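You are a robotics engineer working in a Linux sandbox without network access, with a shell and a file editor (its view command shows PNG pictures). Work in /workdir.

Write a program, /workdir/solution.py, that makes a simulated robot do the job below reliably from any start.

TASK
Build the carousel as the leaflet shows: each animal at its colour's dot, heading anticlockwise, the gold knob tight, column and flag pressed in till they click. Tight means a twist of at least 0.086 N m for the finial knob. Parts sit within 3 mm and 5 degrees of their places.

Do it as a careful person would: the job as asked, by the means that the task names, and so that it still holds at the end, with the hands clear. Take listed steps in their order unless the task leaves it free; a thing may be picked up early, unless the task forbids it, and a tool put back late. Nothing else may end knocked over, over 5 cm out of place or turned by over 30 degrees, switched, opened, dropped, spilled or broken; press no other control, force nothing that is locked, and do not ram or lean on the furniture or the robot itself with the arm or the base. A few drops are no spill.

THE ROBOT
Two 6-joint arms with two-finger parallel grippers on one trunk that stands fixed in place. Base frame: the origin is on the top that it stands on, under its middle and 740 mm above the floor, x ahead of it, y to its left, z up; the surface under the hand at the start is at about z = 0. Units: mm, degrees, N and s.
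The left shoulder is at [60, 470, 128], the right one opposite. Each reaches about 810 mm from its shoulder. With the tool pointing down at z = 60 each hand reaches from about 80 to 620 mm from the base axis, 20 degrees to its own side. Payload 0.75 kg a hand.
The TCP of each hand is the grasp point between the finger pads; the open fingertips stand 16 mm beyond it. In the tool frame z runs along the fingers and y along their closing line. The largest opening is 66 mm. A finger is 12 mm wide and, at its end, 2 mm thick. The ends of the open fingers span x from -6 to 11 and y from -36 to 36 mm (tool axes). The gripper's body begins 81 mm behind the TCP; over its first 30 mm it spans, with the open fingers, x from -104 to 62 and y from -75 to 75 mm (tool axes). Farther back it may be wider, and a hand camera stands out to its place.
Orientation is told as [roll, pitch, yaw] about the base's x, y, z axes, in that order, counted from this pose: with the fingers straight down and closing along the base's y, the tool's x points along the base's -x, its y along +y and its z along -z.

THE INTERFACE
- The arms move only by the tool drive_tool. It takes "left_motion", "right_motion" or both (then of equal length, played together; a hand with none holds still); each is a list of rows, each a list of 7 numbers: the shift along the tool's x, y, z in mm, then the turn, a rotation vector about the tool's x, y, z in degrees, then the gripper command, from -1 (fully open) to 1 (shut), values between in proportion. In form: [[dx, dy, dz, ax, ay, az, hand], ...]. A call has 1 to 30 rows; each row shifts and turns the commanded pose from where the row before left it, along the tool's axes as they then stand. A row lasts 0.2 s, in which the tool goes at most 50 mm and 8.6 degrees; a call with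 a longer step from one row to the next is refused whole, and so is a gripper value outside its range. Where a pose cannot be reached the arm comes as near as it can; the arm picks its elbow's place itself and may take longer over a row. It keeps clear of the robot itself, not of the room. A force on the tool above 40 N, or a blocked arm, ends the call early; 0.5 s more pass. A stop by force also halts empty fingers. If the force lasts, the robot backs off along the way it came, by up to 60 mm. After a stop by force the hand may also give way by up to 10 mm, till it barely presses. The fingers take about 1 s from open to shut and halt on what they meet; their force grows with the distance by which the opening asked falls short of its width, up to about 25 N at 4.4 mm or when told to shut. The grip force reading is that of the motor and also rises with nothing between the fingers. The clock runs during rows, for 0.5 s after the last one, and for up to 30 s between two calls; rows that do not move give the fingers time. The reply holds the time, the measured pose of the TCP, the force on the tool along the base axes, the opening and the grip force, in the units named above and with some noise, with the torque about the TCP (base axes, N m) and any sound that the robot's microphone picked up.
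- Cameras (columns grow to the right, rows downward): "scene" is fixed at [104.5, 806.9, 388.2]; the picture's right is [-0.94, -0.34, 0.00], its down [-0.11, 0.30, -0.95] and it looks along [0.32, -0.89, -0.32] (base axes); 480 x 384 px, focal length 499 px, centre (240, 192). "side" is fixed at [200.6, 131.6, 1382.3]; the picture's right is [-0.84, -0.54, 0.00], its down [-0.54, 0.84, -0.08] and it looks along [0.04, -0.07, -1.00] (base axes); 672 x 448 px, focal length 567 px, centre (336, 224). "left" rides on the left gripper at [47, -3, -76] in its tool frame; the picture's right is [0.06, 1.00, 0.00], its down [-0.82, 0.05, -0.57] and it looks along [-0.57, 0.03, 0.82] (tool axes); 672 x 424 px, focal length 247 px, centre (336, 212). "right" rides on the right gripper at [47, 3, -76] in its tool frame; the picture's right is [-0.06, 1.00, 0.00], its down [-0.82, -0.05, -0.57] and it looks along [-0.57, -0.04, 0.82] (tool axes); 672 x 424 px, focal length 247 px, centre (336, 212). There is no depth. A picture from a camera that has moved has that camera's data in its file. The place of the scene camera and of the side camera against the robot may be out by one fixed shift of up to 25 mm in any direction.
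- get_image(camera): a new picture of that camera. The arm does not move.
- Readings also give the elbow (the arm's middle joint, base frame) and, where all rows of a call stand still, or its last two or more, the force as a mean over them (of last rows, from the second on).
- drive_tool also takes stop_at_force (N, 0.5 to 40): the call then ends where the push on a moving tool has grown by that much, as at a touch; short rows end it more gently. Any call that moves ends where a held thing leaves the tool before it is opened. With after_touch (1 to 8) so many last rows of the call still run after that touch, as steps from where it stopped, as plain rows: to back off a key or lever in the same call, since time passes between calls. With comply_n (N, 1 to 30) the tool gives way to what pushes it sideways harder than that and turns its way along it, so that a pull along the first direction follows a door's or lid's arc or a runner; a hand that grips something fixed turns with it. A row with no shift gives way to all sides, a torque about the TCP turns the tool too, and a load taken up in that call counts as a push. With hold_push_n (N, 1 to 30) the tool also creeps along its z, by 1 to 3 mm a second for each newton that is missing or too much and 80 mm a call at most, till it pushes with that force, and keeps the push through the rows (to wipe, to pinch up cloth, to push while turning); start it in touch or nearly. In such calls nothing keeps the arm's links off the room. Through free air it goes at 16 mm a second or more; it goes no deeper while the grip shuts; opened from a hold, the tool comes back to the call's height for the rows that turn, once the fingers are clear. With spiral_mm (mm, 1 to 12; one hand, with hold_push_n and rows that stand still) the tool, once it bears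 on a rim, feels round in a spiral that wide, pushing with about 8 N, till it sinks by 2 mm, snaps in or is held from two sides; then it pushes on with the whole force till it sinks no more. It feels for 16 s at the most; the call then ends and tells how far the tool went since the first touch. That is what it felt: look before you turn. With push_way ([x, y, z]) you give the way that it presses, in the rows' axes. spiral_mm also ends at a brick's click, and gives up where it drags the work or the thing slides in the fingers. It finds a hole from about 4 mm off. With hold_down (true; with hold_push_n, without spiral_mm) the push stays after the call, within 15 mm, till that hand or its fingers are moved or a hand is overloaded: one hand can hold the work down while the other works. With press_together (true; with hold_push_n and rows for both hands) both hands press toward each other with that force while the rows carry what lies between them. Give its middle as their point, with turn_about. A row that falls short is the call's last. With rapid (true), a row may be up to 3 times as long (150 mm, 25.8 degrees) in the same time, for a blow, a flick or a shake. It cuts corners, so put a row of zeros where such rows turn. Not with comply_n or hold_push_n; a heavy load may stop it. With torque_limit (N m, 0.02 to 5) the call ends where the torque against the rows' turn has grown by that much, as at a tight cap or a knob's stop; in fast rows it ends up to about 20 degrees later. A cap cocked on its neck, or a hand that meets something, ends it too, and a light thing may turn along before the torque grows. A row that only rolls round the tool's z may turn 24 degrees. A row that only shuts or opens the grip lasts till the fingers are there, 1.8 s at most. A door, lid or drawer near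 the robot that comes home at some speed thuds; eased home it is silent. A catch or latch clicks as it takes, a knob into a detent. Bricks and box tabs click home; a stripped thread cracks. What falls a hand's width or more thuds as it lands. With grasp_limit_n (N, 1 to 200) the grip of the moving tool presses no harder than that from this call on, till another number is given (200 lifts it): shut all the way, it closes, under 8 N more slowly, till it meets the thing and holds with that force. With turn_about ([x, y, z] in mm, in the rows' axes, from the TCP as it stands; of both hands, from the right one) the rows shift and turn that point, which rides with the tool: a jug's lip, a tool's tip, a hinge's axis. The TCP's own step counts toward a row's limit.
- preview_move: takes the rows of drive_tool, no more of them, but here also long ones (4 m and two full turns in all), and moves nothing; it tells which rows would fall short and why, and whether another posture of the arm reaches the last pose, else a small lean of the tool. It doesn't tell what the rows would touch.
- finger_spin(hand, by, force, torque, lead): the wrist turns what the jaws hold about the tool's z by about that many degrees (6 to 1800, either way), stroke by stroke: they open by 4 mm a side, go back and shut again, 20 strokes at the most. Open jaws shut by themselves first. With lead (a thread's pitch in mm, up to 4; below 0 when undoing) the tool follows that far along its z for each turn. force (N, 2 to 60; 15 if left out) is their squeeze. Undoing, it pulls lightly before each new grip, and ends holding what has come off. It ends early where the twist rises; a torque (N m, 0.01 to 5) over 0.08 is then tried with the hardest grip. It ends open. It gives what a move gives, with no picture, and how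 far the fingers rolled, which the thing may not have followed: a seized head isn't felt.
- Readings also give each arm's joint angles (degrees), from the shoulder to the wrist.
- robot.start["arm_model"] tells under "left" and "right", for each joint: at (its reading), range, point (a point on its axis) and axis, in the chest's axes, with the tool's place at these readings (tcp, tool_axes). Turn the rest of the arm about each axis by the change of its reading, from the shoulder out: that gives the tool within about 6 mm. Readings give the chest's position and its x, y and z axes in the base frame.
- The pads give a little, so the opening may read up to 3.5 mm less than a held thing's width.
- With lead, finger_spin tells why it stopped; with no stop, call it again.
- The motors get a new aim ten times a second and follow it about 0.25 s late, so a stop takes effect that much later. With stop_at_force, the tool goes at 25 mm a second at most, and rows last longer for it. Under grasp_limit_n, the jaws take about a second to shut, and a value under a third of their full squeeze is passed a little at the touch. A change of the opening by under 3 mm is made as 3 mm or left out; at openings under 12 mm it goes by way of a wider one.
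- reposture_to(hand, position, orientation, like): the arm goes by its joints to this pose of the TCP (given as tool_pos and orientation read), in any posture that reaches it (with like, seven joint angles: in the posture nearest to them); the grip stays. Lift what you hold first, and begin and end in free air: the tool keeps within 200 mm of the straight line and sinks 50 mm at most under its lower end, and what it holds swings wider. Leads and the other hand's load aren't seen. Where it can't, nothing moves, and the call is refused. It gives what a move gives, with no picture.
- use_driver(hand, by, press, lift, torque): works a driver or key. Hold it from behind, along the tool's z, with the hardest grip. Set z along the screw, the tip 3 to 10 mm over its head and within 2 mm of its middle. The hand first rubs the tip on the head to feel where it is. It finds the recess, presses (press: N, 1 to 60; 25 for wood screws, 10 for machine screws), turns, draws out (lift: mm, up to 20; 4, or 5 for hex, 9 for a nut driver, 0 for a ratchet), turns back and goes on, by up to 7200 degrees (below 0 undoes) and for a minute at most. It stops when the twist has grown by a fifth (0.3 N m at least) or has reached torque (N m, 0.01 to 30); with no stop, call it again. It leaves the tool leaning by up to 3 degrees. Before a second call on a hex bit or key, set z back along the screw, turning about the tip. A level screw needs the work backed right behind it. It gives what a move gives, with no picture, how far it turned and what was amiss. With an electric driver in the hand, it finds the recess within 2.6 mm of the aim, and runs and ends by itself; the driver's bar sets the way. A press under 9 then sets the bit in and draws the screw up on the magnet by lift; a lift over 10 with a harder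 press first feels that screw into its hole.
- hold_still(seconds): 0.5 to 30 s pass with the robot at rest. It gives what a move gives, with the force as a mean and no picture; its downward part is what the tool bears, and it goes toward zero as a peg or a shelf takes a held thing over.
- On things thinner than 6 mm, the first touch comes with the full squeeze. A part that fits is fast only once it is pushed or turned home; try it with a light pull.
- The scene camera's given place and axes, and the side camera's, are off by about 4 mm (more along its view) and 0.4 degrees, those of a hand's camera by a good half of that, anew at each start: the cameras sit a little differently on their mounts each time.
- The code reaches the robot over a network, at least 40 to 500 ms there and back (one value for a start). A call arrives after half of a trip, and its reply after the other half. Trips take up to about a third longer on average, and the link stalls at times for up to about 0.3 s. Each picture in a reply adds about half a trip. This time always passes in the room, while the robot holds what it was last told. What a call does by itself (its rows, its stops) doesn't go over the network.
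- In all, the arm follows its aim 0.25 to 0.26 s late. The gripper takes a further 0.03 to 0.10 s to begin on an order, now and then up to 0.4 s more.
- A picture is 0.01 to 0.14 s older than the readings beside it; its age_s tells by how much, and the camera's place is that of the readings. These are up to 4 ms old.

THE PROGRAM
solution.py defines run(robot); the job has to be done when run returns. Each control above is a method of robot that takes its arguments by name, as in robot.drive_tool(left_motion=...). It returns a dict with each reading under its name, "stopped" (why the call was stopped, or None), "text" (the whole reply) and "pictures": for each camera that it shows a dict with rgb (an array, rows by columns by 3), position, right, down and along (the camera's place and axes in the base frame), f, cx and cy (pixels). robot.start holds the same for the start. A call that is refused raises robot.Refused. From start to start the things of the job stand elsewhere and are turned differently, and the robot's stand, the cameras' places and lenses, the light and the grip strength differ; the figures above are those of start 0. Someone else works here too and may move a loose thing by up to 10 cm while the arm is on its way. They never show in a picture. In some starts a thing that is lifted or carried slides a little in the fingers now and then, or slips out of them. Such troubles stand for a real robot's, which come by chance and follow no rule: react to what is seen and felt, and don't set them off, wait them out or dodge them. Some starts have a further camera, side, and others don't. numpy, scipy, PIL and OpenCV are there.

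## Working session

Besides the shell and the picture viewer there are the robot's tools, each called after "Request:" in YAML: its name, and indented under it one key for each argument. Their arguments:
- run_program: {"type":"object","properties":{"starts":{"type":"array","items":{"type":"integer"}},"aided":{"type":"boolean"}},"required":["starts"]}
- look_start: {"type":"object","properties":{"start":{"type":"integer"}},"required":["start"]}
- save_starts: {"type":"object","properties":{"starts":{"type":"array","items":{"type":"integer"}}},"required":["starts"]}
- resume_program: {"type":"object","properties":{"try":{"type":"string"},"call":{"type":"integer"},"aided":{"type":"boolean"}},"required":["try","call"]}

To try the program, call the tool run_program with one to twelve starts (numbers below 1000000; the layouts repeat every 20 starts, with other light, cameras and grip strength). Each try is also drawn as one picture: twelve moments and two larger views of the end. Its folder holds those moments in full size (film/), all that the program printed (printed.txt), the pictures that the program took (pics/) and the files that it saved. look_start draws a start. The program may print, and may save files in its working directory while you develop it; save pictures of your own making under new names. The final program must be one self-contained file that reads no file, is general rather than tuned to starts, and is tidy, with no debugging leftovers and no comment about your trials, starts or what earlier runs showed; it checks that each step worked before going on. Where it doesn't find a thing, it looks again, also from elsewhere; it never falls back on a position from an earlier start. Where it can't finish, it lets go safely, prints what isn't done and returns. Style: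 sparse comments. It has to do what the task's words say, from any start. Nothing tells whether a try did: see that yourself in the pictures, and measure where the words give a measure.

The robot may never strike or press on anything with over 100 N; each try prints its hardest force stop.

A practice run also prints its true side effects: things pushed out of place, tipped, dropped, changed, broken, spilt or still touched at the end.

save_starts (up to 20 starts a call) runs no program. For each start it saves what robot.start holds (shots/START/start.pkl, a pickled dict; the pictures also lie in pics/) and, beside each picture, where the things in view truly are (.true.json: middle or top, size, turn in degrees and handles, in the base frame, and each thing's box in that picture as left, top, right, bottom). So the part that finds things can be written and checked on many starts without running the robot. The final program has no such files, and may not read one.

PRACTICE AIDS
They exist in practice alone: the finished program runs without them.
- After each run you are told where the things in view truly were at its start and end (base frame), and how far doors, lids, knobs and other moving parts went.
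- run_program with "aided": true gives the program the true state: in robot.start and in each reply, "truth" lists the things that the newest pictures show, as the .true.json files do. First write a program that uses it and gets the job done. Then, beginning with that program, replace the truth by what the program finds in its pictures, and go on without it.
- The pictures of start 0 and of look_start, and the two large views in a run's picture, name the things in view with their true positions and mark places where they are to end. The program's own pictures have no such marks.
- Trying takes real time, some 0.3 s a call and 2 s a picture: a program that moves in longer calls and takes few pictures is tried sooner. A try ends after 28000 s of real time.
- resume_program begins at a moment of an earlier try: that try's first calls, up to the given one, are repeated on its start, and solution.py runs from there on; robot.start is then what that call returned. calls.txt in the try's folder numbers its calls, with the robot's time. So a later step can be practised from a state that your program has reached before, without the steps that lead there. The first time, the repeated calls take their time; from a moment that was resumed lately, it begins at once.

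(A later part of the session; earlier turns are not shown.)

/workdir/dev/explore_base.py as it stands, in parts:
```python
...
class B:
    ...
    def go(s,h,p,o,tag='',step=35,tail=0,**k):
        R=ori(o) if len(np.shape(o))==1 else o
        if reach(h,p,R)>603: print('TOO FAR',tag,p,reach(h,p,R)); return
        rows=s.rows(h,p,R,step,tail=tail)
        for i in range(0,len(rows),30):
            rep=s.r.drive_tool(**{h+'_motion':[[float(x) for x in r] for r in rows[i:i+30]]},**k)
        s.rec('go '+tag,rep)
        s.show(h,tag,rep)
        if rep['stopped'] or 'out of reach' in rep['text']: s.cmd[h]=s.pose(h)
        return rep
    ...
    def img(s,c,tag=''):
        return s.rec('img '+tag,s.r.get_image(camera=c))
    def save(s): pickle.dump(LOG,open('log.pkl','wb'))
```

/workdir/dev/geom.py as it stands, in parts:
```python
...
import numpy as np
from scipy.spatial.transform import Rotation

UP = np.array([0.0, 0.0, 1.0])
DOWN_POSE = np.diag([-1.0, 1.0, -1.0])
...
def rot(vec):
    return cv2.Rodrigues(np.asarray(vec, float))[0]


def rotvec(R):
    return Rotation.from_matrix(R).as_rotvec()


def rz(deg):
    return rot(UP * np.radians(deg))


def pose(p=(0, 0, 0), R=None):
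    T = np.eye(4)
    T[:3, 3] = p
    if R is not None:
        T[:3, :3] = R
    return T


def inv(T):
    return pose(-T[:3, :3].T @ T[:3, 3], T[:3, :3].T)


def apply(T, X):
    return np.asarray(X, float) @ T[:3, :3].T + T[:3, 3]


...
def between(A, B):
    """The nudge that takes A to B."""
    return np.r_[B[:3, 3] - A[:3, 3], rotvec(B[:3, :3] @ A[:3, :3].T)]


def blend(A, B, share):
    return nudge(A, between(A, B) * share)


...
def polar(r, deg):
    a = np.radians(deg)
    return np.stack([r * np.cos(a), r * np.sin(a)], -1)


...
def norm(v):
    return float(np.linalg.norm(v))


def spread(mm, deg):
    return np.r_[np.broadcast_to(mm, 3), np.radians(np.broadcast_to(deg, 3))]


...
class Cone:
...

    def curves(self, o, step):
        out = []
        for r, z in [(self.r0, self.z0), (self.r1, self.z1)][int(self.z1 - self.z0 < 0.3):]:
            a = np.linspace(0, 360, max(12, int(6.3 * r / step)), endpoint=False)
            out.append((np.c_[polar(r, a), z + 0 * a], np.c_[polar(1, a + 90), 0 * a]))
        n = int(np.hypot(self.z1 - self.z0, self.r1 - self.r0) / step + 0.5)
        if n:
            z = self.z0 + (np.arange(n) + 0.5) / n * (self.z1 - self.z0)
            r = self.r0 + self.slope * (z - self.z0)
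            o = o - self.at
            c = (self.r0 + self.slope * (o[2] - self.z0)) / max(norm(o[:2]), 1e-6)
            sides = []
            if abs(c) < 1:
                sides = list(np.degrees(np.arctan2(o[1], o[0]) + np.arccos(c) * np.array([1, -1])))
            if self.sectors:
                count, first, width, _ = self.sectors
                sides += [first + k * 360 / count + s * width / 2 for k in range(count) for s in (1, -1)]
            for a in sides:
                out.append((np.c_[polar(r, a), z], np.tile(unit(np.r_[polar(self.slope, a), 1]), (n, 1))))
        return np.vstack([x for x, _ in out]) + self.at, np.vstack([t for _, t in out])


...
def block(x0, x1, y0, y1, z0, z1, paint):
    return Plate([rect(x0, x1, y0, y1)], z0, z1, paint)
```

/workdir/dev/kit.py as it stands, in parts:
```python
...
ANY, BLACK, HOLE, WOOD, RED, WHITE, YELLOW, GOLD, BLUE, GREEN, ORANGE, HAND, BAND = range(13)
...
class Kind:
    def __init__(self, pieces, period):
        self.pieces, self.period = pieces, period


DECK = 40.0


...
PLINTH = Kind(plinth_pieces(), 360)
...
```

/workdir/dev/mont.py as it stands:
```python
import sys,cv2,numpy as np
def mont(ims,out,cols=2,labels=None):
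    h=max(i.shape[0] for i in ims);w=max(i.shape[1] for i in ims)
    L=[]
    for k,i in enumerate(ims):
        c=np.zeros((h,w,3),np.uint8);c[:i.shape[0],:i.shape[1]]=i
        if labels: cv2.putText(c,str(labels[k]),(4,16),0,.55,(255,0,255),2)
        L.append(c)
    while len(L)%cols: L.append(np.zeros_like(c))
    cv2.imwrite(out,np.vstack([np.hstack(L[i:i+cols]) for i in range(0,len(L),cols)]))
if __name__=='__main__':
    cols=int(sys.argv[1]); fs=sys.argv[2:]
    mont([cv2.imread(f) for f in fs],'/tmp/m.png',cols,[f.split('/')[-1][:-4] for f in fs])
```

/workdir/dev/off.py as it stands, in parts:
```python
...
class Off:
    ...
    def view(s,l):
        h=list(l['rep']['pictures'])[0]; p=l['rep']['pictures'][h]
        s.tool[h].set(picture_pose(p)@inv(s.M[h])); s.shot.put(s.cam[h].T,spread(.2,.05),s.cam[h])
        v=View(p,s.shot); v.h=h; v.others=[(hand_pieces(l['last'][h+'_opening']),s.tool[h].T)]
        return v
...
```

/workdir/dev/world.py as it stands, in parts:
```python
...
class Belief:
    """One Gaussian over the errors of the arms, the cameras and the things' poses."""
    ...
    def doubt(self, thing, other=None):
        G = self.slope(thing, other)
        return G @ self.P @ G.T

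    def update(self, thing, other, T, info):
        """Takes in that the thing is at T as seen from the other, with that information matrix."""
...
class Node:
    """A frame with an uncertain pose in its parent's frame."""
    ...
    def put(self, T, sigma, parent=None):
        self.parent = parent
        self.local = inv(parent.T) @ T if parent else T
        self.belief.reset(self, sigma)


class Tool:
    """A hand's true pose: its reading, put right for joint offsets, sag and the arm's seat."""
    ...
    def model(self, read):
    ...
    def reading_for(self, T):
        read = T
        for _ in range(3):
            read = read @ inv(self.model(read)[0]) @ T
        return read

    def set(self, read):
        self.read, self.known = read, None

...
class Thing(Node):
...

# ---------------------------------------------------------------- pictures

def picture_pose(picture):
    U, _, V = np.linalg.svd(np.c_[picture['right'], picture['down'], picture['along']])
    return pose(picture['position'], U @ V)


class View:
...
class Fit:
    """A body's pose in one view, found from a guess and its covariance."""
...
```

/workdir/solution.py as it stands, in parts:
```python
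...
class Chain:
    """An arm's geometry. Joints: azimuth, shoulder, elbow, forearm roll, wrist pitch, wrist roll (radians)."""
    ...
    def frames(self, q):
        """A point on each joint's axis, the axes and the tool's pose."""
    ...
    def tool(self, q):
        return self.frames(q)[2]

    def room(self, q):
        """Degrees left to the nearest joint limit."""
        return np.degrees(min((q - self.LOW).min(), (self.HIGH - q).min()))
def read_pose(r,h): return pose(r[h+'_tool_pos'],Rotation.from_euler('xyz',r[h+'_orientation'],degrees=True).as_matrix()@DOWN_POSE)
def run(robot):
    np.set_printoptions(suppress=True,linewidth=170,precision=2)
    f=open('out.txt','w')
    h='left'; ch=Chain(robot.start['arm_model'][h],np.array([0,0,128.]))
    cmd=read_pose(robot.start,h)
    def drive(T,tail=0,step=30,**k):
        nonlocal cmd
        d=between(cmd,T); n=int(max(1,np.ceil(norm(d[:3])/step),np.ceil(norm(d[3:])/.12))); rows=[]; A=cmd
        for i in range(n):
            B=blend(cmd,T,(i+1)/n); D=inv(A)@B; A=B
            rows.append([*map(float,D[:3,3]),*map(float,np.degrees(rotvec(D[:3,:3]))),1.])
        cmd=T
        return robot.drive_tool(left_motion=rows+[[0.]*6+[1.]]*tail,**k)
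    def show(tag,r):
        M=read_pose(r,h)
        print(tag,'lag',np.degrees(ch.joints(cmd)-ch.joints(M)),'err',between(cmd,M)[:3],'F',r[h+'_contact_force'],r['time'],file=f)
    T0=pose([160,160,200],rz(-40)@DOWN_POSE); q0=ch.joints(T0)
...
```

```bash
cd /workdir/dev
cat > motion.py <<'E'
from world import *


# ---------------------------------------------------------------- hands

WIDEST = 66.0


def hand_boxes(opening):
    """Low and high corners of boxes round the gripper in its tool frame; the fingers come first."""
    boxes = []
    for z0, z1, x, inner, outer in ((6, 16, 9, 0, 6), (-6, 6, 13, 0, 11), (-20, -6, 18, 1, 16),
                                    (-36, -20, 24, 1, 20), (-72, -36, 29, 2, 24)):
        boxes += [(-x, opening / 2 + inner, z0, x, opening / 2 + outer, z1),
                  (-x, -opening / 2 - outer, z0, x, -opening / 2 - inner, z1)]
    boxes += [(-25, -76, -100, 20, 76, -71), (-40, -32, -225, 34, 32, -100),
              (-115, -24, -138, -40, 24, -91), (20, -13, -93, 63, 13, -70)]
    return np.array(boxes, float).reshape(-1, 2, 3)


def box_points(boxes, step=12):
    points = []
    for lo, hi in boxes:
        ticks = [np.linspace(a, b, int((b - a) / step) + 2) for a, b in zip(lo, hi)]
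        grid = np.stack(np.meshgrid(*ticks), -1).reshape(-1, 3)
        points.append(grid[((grid == lo) | (grid == hi)).any(1)])
    return np.vstack(points)


def box_distance(boxes, X):
    d = abs(X[:, None] - boxes.mean(1)) - (boxes[:, 1] - boxes[:, 0]) / 2
    return (np.linalg.norm(np.maximum(d, 0), axis=-1) + np.minimum(d.max(-1), 0)).min(initial=99)


def leaning(p, heading, lean):
    """A tool pose whose camera faces the heading, with the fingers swung that way by the lean."""
    return pose(p, rz(heading) @ rot([0, -np.radians(lean), 0]) @ DOWN_POSE)


def tool_reading(reply, name):
    turn = Rotation.from_euler('xyz', reply[name + '_orientation'], degrees=True)
    return pose(reply[name + '_tool_pos'], turn.as_matrix() @ DOWN_POSE)


class Slack:
    """How far each joint rests behind its command: a bias, and friction against its last way."""

    def __init__(self):
        friction = np.radians([0.13, 0.8, 0.42, 0.1, 0.25, 0.2])
        self.x = np.c_[np.zeros(6), friction]
        self.P = np.array([np.diag([0.005 ** 2, (0.4 * f) ** 2]) for f in friction])
        self.noise = (0.001 + 0.12 * friction) ** 2

    def lead(self, way):
        return self.x[:, 0] + way * self.x[:, 1]

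    def forget(self, deg):
        self.P[:, 0, 0] += np.radians(deg) ** 2

    def learn(self, way, lag, moved):
        for j in np.flatnonzero(abs(way) > 0.9):
            h = np.array([1, way[j]])
            miss = lag[j] - h @ self.x[j]
            self.P[j] += np.diag([0.5, 0.1]) * self.noise[j]
            if moved[j] * way[j] > 0.001 or miss * way[j] > 0:
                gain = self.P[j] @ h / (h @ self.P[j] @ h + self.noise[j])
                self.x[j] += gain * miss
                self.P[j] -= np.outer(gain, h @ self.P[j])
        self.x[:, 1] = np.clip(self.x[:, 1], 0.0005, 0.04)


class Hand:
    def __init__(self, rig, name):
        start = rig.robot.start
        self.rig, self.name = rig, name
        self.chain = Chain(start['arm_model'][name], np.array(start['chest position']))
        self.tool = Tool(rig.belief, self.chain)
        self.note(start)
        self.mount = inv(self.tool.read) @ picture_pose(start['pictures'][name])
        self.camera = Node(rig.belief, spread(2.5, 0.3), self.mount, self.tool)
        self.slack = Slack()
        self.command, self.jaws = self.tool.read, -1.0
        self.held = None

    def note(self, reply):
        self.tool.set(tool_reading(reply, self.name))
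        self.opening = reply[self.name + '_opening']
        self.force = np.array(reply[self.name + '_contact_force'])

    @property
    def T(self):
        return self.tool.T

    @property
    def q(self):
        return self.chain.joints(self.tool.read)

    def joints_for(self, T):
        return self.chain.joints(self.tool.reading_for(T))

    def drive(self, commands, rest=0, **options):
        """Plays commanded poses, one a row where they are close enough; False if it was cut short."""
        poses, last = [], self.command
        for T in commands:
            n = int(np.ceil(max(norm(between(last, T)[:3]) / 45, norm(between(last, T)[3:]) / 0.14, 1)))
            poses += [blend(last, T, (i + 1) / n) for i in range(n)]
            last = T
        poses += [last] * rest
        for i in range(0, len(poses), 30):
            rows = []
            for T in poses[i:i + 30]:
                D, self.command = inv(self.command) @ T, T
                rows.append([float(v) for v in (*D[:3, 3], *np.degrees(rotvec(D[:3, :3])), self.jaws)])
            reply = self.rig.call('drive_tool', **{self.name + '_motion': rows}, **options)
            if reply['stopped'] or 'out of reach' in reply['text']:
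                self.lose_command()
                return False
        return True

    def lose_command(self):
        self.command = self.chain.tool(self.q + self.slack.lead(0))
        self.slack.forget(0.6)

    def follow(self, path, rest=1, free=True, **options):
        """Goes through joint poses, with each joint's command leading by its friction."""
        trail, way, commands = [self.q], np.zeros(6), []
        for q in path:
            way = np.clip(way + (q - trail[-1]) / np.radians([0.03, 0.05, 0.05, 0.08, 0.08, 0.15]), -1, 1)
            commands.append(self.chain.tool(q + self.slack.lead(way)))
            trail.append(q)
        done = self.drive(commands, rest, **options)
        if done and free:
            self.slack.learn(way, self.chain.joints(self.command) - self.q, self.q - trail[0])
        return done

    def line(self, T, step=12.0, **options):
        start, d = self.T, between(self.T, T)
        n = int(np.ceil(max(norm(d[:3]) / step, np.degrees(norm(d[3:])) / 5, 1)))
        return self.follow([self.joints_for(blend(start, T, (i + 1) / n)) for i in range(n)], **options)

    def miss(self, T, point):
        return apply(T, point) - apply(self.T, point)

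    def settle(self, T, point=(0, 0, 0), within=0.5, height=1.5, tries=5):
        """Brings the tool to T till that point of its frame is close enough to its place."""
        for _ in range(tries):
            miss = self.miss(T, point)
            if norm(miss[:2]) < within and abs(miss[2]) < height and norm(between(self.T, T)[3:]) < 0.012:
                return True
            if not self.line(T):
                return False
        return norm(self.miss(T, point)) < 2 * (within + height)

    def open(self, width):
        self.jaws = float(np.clip(1 - 2 * width / WIDEST, -1, 1))
        self.drive([], 1, grasp_limit_n=200)

    def shut(self, force=200):
        self.jaws = 1.0
        self.drive([], 1, grasp_limit_n=force)

    def travel(self, T, opening=None, margin=10.0, skip=()):
        """Goes to T round whatever is in the way; False where no way is found or it is cut short."""
        route = Space(self, skip).route(self.q, self.joints_for(T), max(opening or 0, self.opening), margin)
        if route is None:
            return False
        if opening is not None:
            self.jaws = float(np.clip(1 - 2 * opening / WIDEST, -1, 1))
        path = []
        for a, b in zip(route, route[1:]):
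            n = int(np.ceil(1.4 * strides(self.chain, a, b, 34 if self.held else 42, 7.5))) + 1
            s = (np.arange(n) + 1) / n
            path += [a + (b - a) * share for share in s * s * (3 - 2 * s)]
        return self.follow(path, rest=2)


def strides(chain, a, b, mm, deg):
    way = [chain.tool(a + (b - a) * s) for s in np.linspace(0, 1, 4)]
    steps = [between(A, B) for A, B in zip(way, way[1:])]
    return sum(max(norm(d[:3]) / mm, np.degrees(norm(d[3:])) / deg) for d in steps)


class Space:
    """What a hand has to keep clear of."""

    def __init__(self, hand, skip=()):
        self.hand, rig = hand, hand.rig
        things = [t for t in rig.things if t.found and not isinstance(t.parent, Tool)]
        clouds = [apply(t.T, t.kind.cloud) for t in things]
        self.back = max([c[:, 0].max() for c in clouds] + [400]) + 15
        self.points = np.vstack([c for t, c in zip(things, clouds) if t not in skip] + [rig.mast])
        other = rig.other(hand)
        points = other.chain.frames(other.q)[0]
        self.partner = np.vstack([apply(other.T, box_points(hand_boxes(other.opening), 25))]
                                 + [apply(other.held.T, other.held.kind.cloud)] * bool(other.held not in (None, *skip))
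                                 if other.held else [apply(other.T, box_points(hand_boxes(other.opening), 25))])
        self.partner_links = np.linspace(points[2], points[3], 10)
        self.tree = cKDTree(np.vstack([self.points, self.partner]))

    def gap(self, T, opening, load=None):
        """The least distance from the arm, with the tool at T, and from its load to anything else."""
        boxes, into = hand_boxes(opening), inv(T)
        X = apply(into, self.points)
        corners = apply(T, box_points(boxes, 999))
        joints = self.hand.chain.frames(self.hand.chain.joints(T))[0]
        links = np.vstack([np.linspace(joints[2], joints[3], 10), np.linspace(joints[1], joints[2], 8)[3:]])
        gaps = [box_distance(boxes, X[(abs(X - [-25, 0, -100]) < [125, 110, 155]).all(1)]),
                corners[:, 2].min() - TRAY_FLOOR + 6, (self.back + 0.6 * corners[:, 2] - corners[:, 0]).min() * 0.85,
                box_distance(boxes, apply(into, self.partner)) - 18,
                box_distance(boxes, apply(into, self.partner_links)) - 60,
                self.tree.query(links)[0].min() - 45,
                np.linalg.norm(links[:, None] - self.partner_links, axis=-1).min() - 105]
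        if load is not None:
            X = apply(T, load)
            gaps += [self.tree.query(X, distance_upper_bound=60)[0].min() - 1.5, X[:, 2].min() - TRAY_FLOOR]
        return min(gaps)

    def route(self, start, goal, opening, margin):
        """Joint poses from start to goal between which the way is clear."""
        chain, held = self.hand.chain, self.hand.held
        load = apply(held.local, held.kind.cloud[::3]) if held else None
        true = self.hand.T @ inv(self.hand.tool.read)

        def gap(q):
            return self.gap(self.hand.tool.model(chain.tool(q))[0], opening, load)

        ends = [(chain.tool(q)[:3, 3], min(gap(q), margin) - 1.5) for q in (start, goal)]

        def clear(a, b):
            n = int(strides(chain, a, b, 12, 6)) + 2
            for s in sorted(np.linspace(0, 1, n), key=lambda s: (s * 7.3) % 1):
                q = a + (b - a) * s
                p = chain.tool(q)[:3, 3]
                if gap(q) < min([margin + 6] + [g + 0.15 * norm(p - e) for e, g in ends]):
                    return False
            return True

        def raised(q, by):
            T = chain.tool(q)
            for lean in (0, 10, 20, 30):
                swing = rot(np.radians(lean) * np.r_[np.sin(q[0]), -np.cos(q[0]), 0])
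                up = chain.joints(pose(T[:3, 3] + by, swing @ T[:3, :3]))
                if chain.room(up) > 0:
                    return up

        low = [chain.tool(q)[2, 3] for q in (start, goal)]
        routes = [[start, goal]]
        for top in max(low) + np.array([0, 25, 50, 80, 120, 160]):
            routes.append([start, raised(start, UP * (top - low[0])), raised(goal, UP * (top - low[1])), goal])
        rng = self.hand.rig.rng
        for _ in range(60):
            ups = [raised(q, rng.normal(size=3) * [20, 20, 0] + UP * rng.uniform(10, 120)) for q in (start, goal)]
            aside = raised(start + (goal - start) * rng.uniform(0.2, 0.8), rng.normal(size=3) * 60 + UP * 70)
            routes.append([start, ups[0], aside, ups[1], goal])
        for route in routes:
            if all(q is not None for q in route) and all(clear(a, b) for a, b in zip(route, route[1:])):
                return [q for i, q in enumerate(route) if i == 0 or norm(q - route[i - 1]) > 0.003 or q is goal]


class Rig:
    """The robot, and what it believes about itself and the things."""

    def __init__(self, robot):
        self.robot, self.belief, self.rng = robot, Belief(), np.random.default_rng(0)
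        self.left, self.right = Hand(self, 'left'), Hand(self, 'right')
        self.hands = self.left, self.right
        self.fixed = {name: Node(self.belief, spread(14, 0.5), picture_pose(picture))
                      for name, picture in robot.start['pictures'].items() if name not in ('left', 'right')}
        self.shot = Node(self.belief, spread(1, 1))
        self.mast = np.array([[*polar(55, a), z] for a in range(0, 360, 20) for z in range(0, 500, 20)], float)
        self.things, self.text = [], ''

    def other(self, hand):
        return self.right if hand is self.left else self.left

    def call(self, control, **arguments):
        reply = getattr(self.robot, control)(**arguments)
        self.text = reply['text']
        for hand in self.hands:
            if hand.name + '_tool_pos' in reply:
                hand.note(reply)
        return reply

    def view(self, name):
        picture = self.call('get_image', camera=name)['pictures'][name]
        camera = self.fixed.get(name)
        if not camera:
            hand = getattr(self, name)
            hand.tool.set(picture_pose(picture) @ inv(hand.mount))
            camera = hand.camera
        self.shot.put(camera.T, spread(0.2, 0.05), camera)
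        return View(picture, self.shot)

    def screens(self, thing):
        """Whatever may hide a thing or stand behind it."""
        bodies = [(t.pieces, t.T) for t in self.things if t.found and t is not thing]
        for hand in self.hands:
            bodies.append(([block(*box.T.ravel(), HAND) for box in hand_boxes(hand.opening)[:11]], hand.T))
        return bodies

    def fit(self, view, thing, start=None):
        return Fit(view, thing.pieces, thing.T, self.belief.doubt(thing, self.shot), self.screens(thing),
                   self.rng, start)
E
python3 - <<'E'
import re
s=open('geom.py').read()
s=s.replace("from scipy.spatial.transform","from scipy.spatial import cKDTree\nfrom scipy.spatial.transform")
s=s.replace("""    def curves(self, o, step):
        out = []
""","""    def points(self):
        n = int(np.hypot(self.z1 - self.z0, self.r1 - self.r0) / 4) + 2
        rings = zip(np.linspace(self.r0, self.r1, n), np.linspace(self.z0, self.z1, n))
        return self.at + [[*polar(r, a), z] for r, z in rings for a in np.arange(0, 360, 360 / max(6, int(1.5 * r)))]

    def curves(self, o, step):
        out = []
""")
s=s.replace("""    def curves(self, o, step):
        X, T = [], []
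""","""    def points(self):
        loop = self.loops[0]
        rim = np.vstack([np.linspace(a, b, int(norm(b - a) / 4) + 2)[1:] for a, b in zip(loop, np.roll(loop, -1, 0))])
        inner = np.argwhere(self.mask[::28, ::28])[:, ::-1] * 28 / self.FINE + self.lo[:2]
        depths = np.linspace(self.lo[2], self.hi[2], int((self.hi[2] - self.lo[2]) / 6) + 2)
        return np.array([[*p, w] for p in np.vstack([rim, inner]) for w in depths]) @ self.M

    def curves(self, o, step):
        X, T = [], []
""")
open('geom.py','w').write(s)
s=open('kit.py').read()
s=s.replace("""        self.pieces, self.period = pieces, period
""","""        self.pieces, self.period = pieces, period
        cloud = np.vstack([piece.points() for piece in pieces])
        self.cloud = cloud[np.unique(np.rint(cloud / 3.5), axis=0, return_index=True)[1]]
""").replace("DECK = 40.0","DECK = 40.0\nTRAY_FLOOR = 4.0")
open('kit.py','w').write(s)
E
cat > build.py <<'E'
"python3 build.py [dev files...] : joins the modules into ../solution.py"
import sys,re
def body(f):
    s=open(f).read()
    return re.sub(r'^from (geom|kin|kit|world|motion|sight|task|devlog) import \*\n+','',s,flags=re.M).strip('\n')
open('../solution.py','w').write('\n\n\n'.join(body(f+'.py') for f in sys.argv[1:])+'\n')
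E
cat > devlog.py <<'E'
from motion import *
import pickle
np.set_printoptions(suppress=True,linewidth=170,precision=2)
LOG=[]; OUT=open('out.txt','w',buffering=1)
def say(*a): print(*a,file=OUT)
_call=Rig.call
def call(self,control,**k):
    r=_call(self,control,**k)
    self.n=getattr(self,'n',0)+1
    if 'time' in r: self.time=r['time']; self.last={a:b for a,b in r.items() if a!='pictures'}
    if 'truth' in r: self.truth=r['truth']
    ex=[l for l in r['text'].split('\n') if not l.startswith(('left_','right_','chest','time','left joints','right joints','taken'))]
    if ex: say('   #%d'%self.n,ex)
    if control=='get_image': LOG.append(dict(n=self.n,tag=getattr(self,'tag',''),rep=dict(r),last=getattr(self,'last',None)))
    return r
Rig.call=call
E
cat > x1.py <<'E'
from devlog import *
def aim(hand,target,heading,down,dist,high=17):
    a=leaning([0,0,0],heading,0)@hand.mount
    lean=np.degrees(np.arcsin(-a[2,2]))-down+high
    T=leaning([0,0,0],heading,lean)
    eye=np.array(target)-dist*np.r_[polar(np.cos(np.radians(down)),heading),-np.sin(np.radians(down))]
    return pose(eye-(T@hand.camera.local)[:3,3])@T
def run(robot):
    try: work(robot)
    finally: pickle.dump(LOG,open('log.pkl','wb'))
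def work(robot):
    rig=Rig(robot); L,R=rig.hands
    pl=Thing(rig.belief,'plinth',PLINTH); pl.put(pose([298,32,0],rz(169)),spread([.5,.5,.1],[.05,.05,.5])); pl.found=True; rig.things.append(pl)
    def go(h,T,**k):
        if h.chain.room(h.joints_for(T))<0: say('unreachable',h.name,T[:3,3],np.degrees(h.joints_for(T))); return False
        ok=h.travel(T,**k)
        if not ok: say('no way',h.name,T[:3,3])
        return ok
    def pic(h,tag):
        rig.tag=tag; v=rig.view(h.name); f=rig.fit(v,pl)
        if f.quality>.6 and f.count>60: rig.belief.update(pl,rig.shot,f.seen,f.info)
        LOG[-1].update(cam=rig.shot.T,tools={x.name:x.T for x in rig.hands})
        say(rig.n,tag,h.name,f.count,round(f.quality,2))
    home={L:leaning([200,300,260],-40,10),R:leaning([200,-300,260],40,10)}
    go(R,home[R])
    for h,s in((L,-1),(R,1)):
        for hd,dn,d in((50,65,230),(10,50,250),(90,45,240),(60,35,260),(40,70,200)):
            if go(h,aim(h,[298,32,40],s*hd,dn,d,10)): pic(h,'cal')
        go(h,home[h])
    def show(h,name,p,heading,lean,w,lift,centre,turns=(0,90)):
        o=rig.other(h); G=leaning(p,heading,lean); s=1 if h is R else -1
        go(h,pose([0,0,70])@G,opening=w)
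        h.line(pose([0,0,20])@G); h.settle(pose([0,0,20])@G); h.line(G,step=6); say(name,'miss',h.miss(G,[0,0,0])); h.settle(G,height=1); say(name,'miss',h.miss(G,[0,0,0]))
        pic(h,name+' open'); h.shut(); say('grip',h.opening,rig.last[h.name+'_grip_force']); pic(h,name+' shut'); G=h.T
        h.line(pose([0,0,30])@G,step=6); h.line(pose([0,0,lift])@G,step=20); pic(h,name+' up')
        for t in turns:
            S=leaning([250,-s*60,230],s*90-t*s,lean*0+15); go(h,S)
            c=apply(h.T@inv(G),centre)
            for hd,dn in((-s*90,5),(-s*55,20)):
                if go(o,aim(o,c,hd,dn,150,14)): pic(o,name+' side')
            go(o,home[o])
        go(h,pose([0,0,lift])@G); h.line(pose([0,0,30])@G); h.settle(pose([0,0,30])@G); h.line(G,step=4); h.open(w); h.line(pose([0,0,70])@G); go(h,home[h])
    show(L,'elephant',[254,356,62],-92,15,34,130,[254,356,30],(90,))
    show(L,'tiger',[249,250,57],-92,15,34,130,[249,250,30],(90,0))
    show(L,'turtle',[319,355,56],-92,15,34,130,[319,355,30],(90,))
    show(L,'tapir',[314,244,58],-92,15,34,130,[314,244,30],(90,))
    show(L,'pole',[400,271,108],-20,15,30,110,[400,271,45],(0,))
    show(R,'column',[251,-185,105],83,15,55,110,[251,-185,45],(0,))
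    show(R,'knob',[223,-262,31],50,15,50,130,[223,-262,10],(0,))
    show(R,'flag',[224,-347,26],83,15,40,130,[224,-347,15],(0,))
    show(R,'canopy',[354,-298,47],40,15,55,120,[354,-298,10],())
E
python3 build.py geom kin kit world motion devlog x1; cd ..; python3 -c "import solution"; rm -f out.txt
```

```text
(no output)
```

Request:
run_program:
  starts: [0]
  aided: true

```text
start 0: the program ran to its end; ended at 583 s after 278 calls; force stops 0; side effects: none; picture: runs/006_start0/film.png
truly, at the start (base frame, mm): carousel plinth middle [298.0, 32.0, 20.0], turned 169.0 degrees; wooden elephant middle [254.0, 356.0, 37.0], turned -92.0 degrees; wooden tiger middle [249.0, 250.0, 37.0], turned -92.0 degrees; wooden turtle middle [319.0, 355.0, 33.0], turned -92.0 degrees; wooden tapir middle [314.0, 244.0, 36.0], turned -92.0 degrees; striped pole middle [405.0, 383.0, 63.0], turned 178.0 degrees; striped pole middle [403.0, 327.0, 63.0], turned 178.0 degrees; striped pole middle [400.0, 271.0, 63.0], turned 178.0 degrees; striped pole middle [398.0, 215.0, 63.0], turned 178.0 degrees; carousel canopy middle [354.0, -298.0, 24.0], turned -177.0 degrees; centre column middle [251.0, -185.0, 82.0], turned -97.0 degrees; finial knob middle [223.0, -262.0, 16.0], turned 173.0 degrees; pennant flag middle [224.0, -347.0, 28.0], turned -97.0 degrees; carousel parts tray middle [332.0, 302.0, 13.0], turned -92.0 degrees; carousel parts tray middle [323.0, -274.0, 10.0], turned -97.0 degrees; carousel leaflet middle [595.0, 15.0, 133.0], turned -91.0 degrees
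truly, at the end (base frame, mm): carousel plinth middle [298.0, 32.0, 20.0], turned 169.0 degrees; wooden elephant middle [252.0, 358.0, 37.0], turned -92.0 degrees; wooden tiger middle [242.0, 251.0, 38.0], turned -92.0 degrees; wooden turtle middle [329.0, 203.0, 31.0], turned -15.0 degrees; wooden tapir middle [313.0, 246.0, 36.0], turned -92.0 degrees; striped pole middle [404.0, 383.0, 63.0], turned 178.0 degrees; striped pole middle [402.0, 327.0, 63.0], turned 178.0 degrees; striped pole middle [399.0, 271.0, 63.0], turned 169.0 degrees; striped pole middle [397.0, 215.0, 63.0], turned 178.0 degrees; carousel canopy middle [352.0, -298.0, 24.0], turned -176.0 degrees; centre column middle [250.0, -184.0, 82.0], turned -96.0 degrees; finial knob middle [224.0, -262.0, 16.0], turned 172.0 degrees; pennant flag middle [224.0, -347.0, 28.0], turned -97.0 degrees; carousel parts tray middle [324.0, -274.0, 10.0], turned -96.0 degrees; carousel parts tray middle [331.0, 302.0, 13.0], turned -92.0 degrees
```

```bash
cd /workdir; cat runs/006_start0/out.txt | cut -c1-200
```

```text
3 cal left 366 0.91
5 cal left 308 0.9
7 cal left 300 0.89
9 cal left 285 0.93
11 cal left 387 0.93
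14 cal right 360 0.81
16 cal right 310 0.91
18 cal right 317 0.79
20 cal right 308 0.8
22 cal right 396 0.83
elephant miss [-0.61  0.88 -0.96]
elephant miss [ 0.39 -0.34 -0.05]
37 elephant open left 149 0.58
grip 13.3 25.2
39 elephant shut left 82 0.63
42 elephant up left 86 0.7
45 elephant side right 0 0.0
no way right [223.55  14.41 235.23]
no way right [ 200. -300.  260.]
tiger miss [0.33 0.26 1.08]
tiger miss [0.44 0.36 0.77]
68 tiger open left 159 0.57
grip 13.1 24.9
70 tiger shut left 86 0.66
73 tiger up left 73 0.19
76 tiger side right 0 0.0
no way right [222.12  15.81 241.15]
no way right [ 200. -300.  260.]
79 tiger side right 0 0.0
81 tiger side right 76 0.91
turtle miss [ 0.4  -0.82 -2.24]
turtle miss [ 0.01 -0.32  0.68]
97 turtle open left 164 0.56
grip 13.5 25.1
99 turtle shut left 93 0.57
102 turtle up left 86 0.77
no way right [252.65  -3.06 229.32]
105 turtle side right 58 0.9
no way right [ 200. -300.  260.]
   #106 ['heard: thud', 'stopped in row 10 (left hand): the held thing left the tool; the commanded pose is now the measured one']
no way left [318.43 355.56 184.52]
tapir miss [ 0.22 -0.26  0.96]
tapir miss [ 0.22 -0.26  0.96]
118 tapir open left 183 0.73
grip 13.3 24.9
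120 tapir shut left 99 0.75
123 tapir up left 78 0.35
no way right [253.57  -2.27 224.4 ]
126 tapir side right 77 0.9
no way right [ 200. -300.  260.]
pole miss [-0.68  0.27 -2.19]
pole miss [ 0.33  0.07 -0.08]
150 pole open left 21 1.0
grip 8.6 25.3
152 pole shut left 21 1.0
155 pole up left 89 0.83
no way right [255.25  -0.1  187.3 ]
no way right [223.63  15.98 202.62]
column miss [ 0.81  0.39 -0.94]
column miss [-0.03 -0.1   0.6 ]
177 column open right 269 0.56
grip 28.6 24.9
179 column shut right 162 0.4
182 column up right 136 0.18
186 column side left 0 0.0
no way left [223.92 -15.76 202.24]
no way left [200. 300. 260.]
knob miss [ 0.44  0.1  -0.7 ]
knob miss [ 0.44  0.1  -0.7 ]
202 knob open right 56 0.0
grip 28.1 25.1
204 knob shut right 17 0.0
207 knob up right 15 0.6
210 knob side left 0 0.0
212 knob side left 0 0.0
flag miss [-0.08 -1.22  0.73]
flag miss [-1.32 -1.03 -1.08]
233 flag open right 144 0.41
grip 14.6 24.6
235 flag shut right 86 0.23
238 flag up right 85 0.45
241 flag side left 0 0.0
no way left [218.32 -14.35 253.13]
canopy miss [-0.24 -2.04 -0.66]
canopy miss [-0.03 -1.39 -0.93]
265 canopy open right 0 0.0
grip 33.1 25.1
267 canopy shut right 0 0.0
   #268 ['stopped in row 6 (right hand): the held thing left the tool; the commanded pose is now the measured one']
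270 canopy up right 126 0.93
```

```bash
cd /workdir/dev
python3 - <<'E'
import pickle,cv2
from mont import mont
L={l['n']:l for l in pickle.load(open('../runs/006_start0/log.pkl','rb'))}
def im(n): return list(L[n]['rep']['pictures'].values())[0]['rgb'][::-1,::-1,::-1]
ns=[99,102,105,118,265,267,155,182]
mont([im(n) for n in ns],'/tmp/m.png',2,ns)
ns=[45,76,126,186,210,241]
mont([im(n) for n in ns],'/tmp/z.png',2,ns)
E
```

```text
(no output)
```

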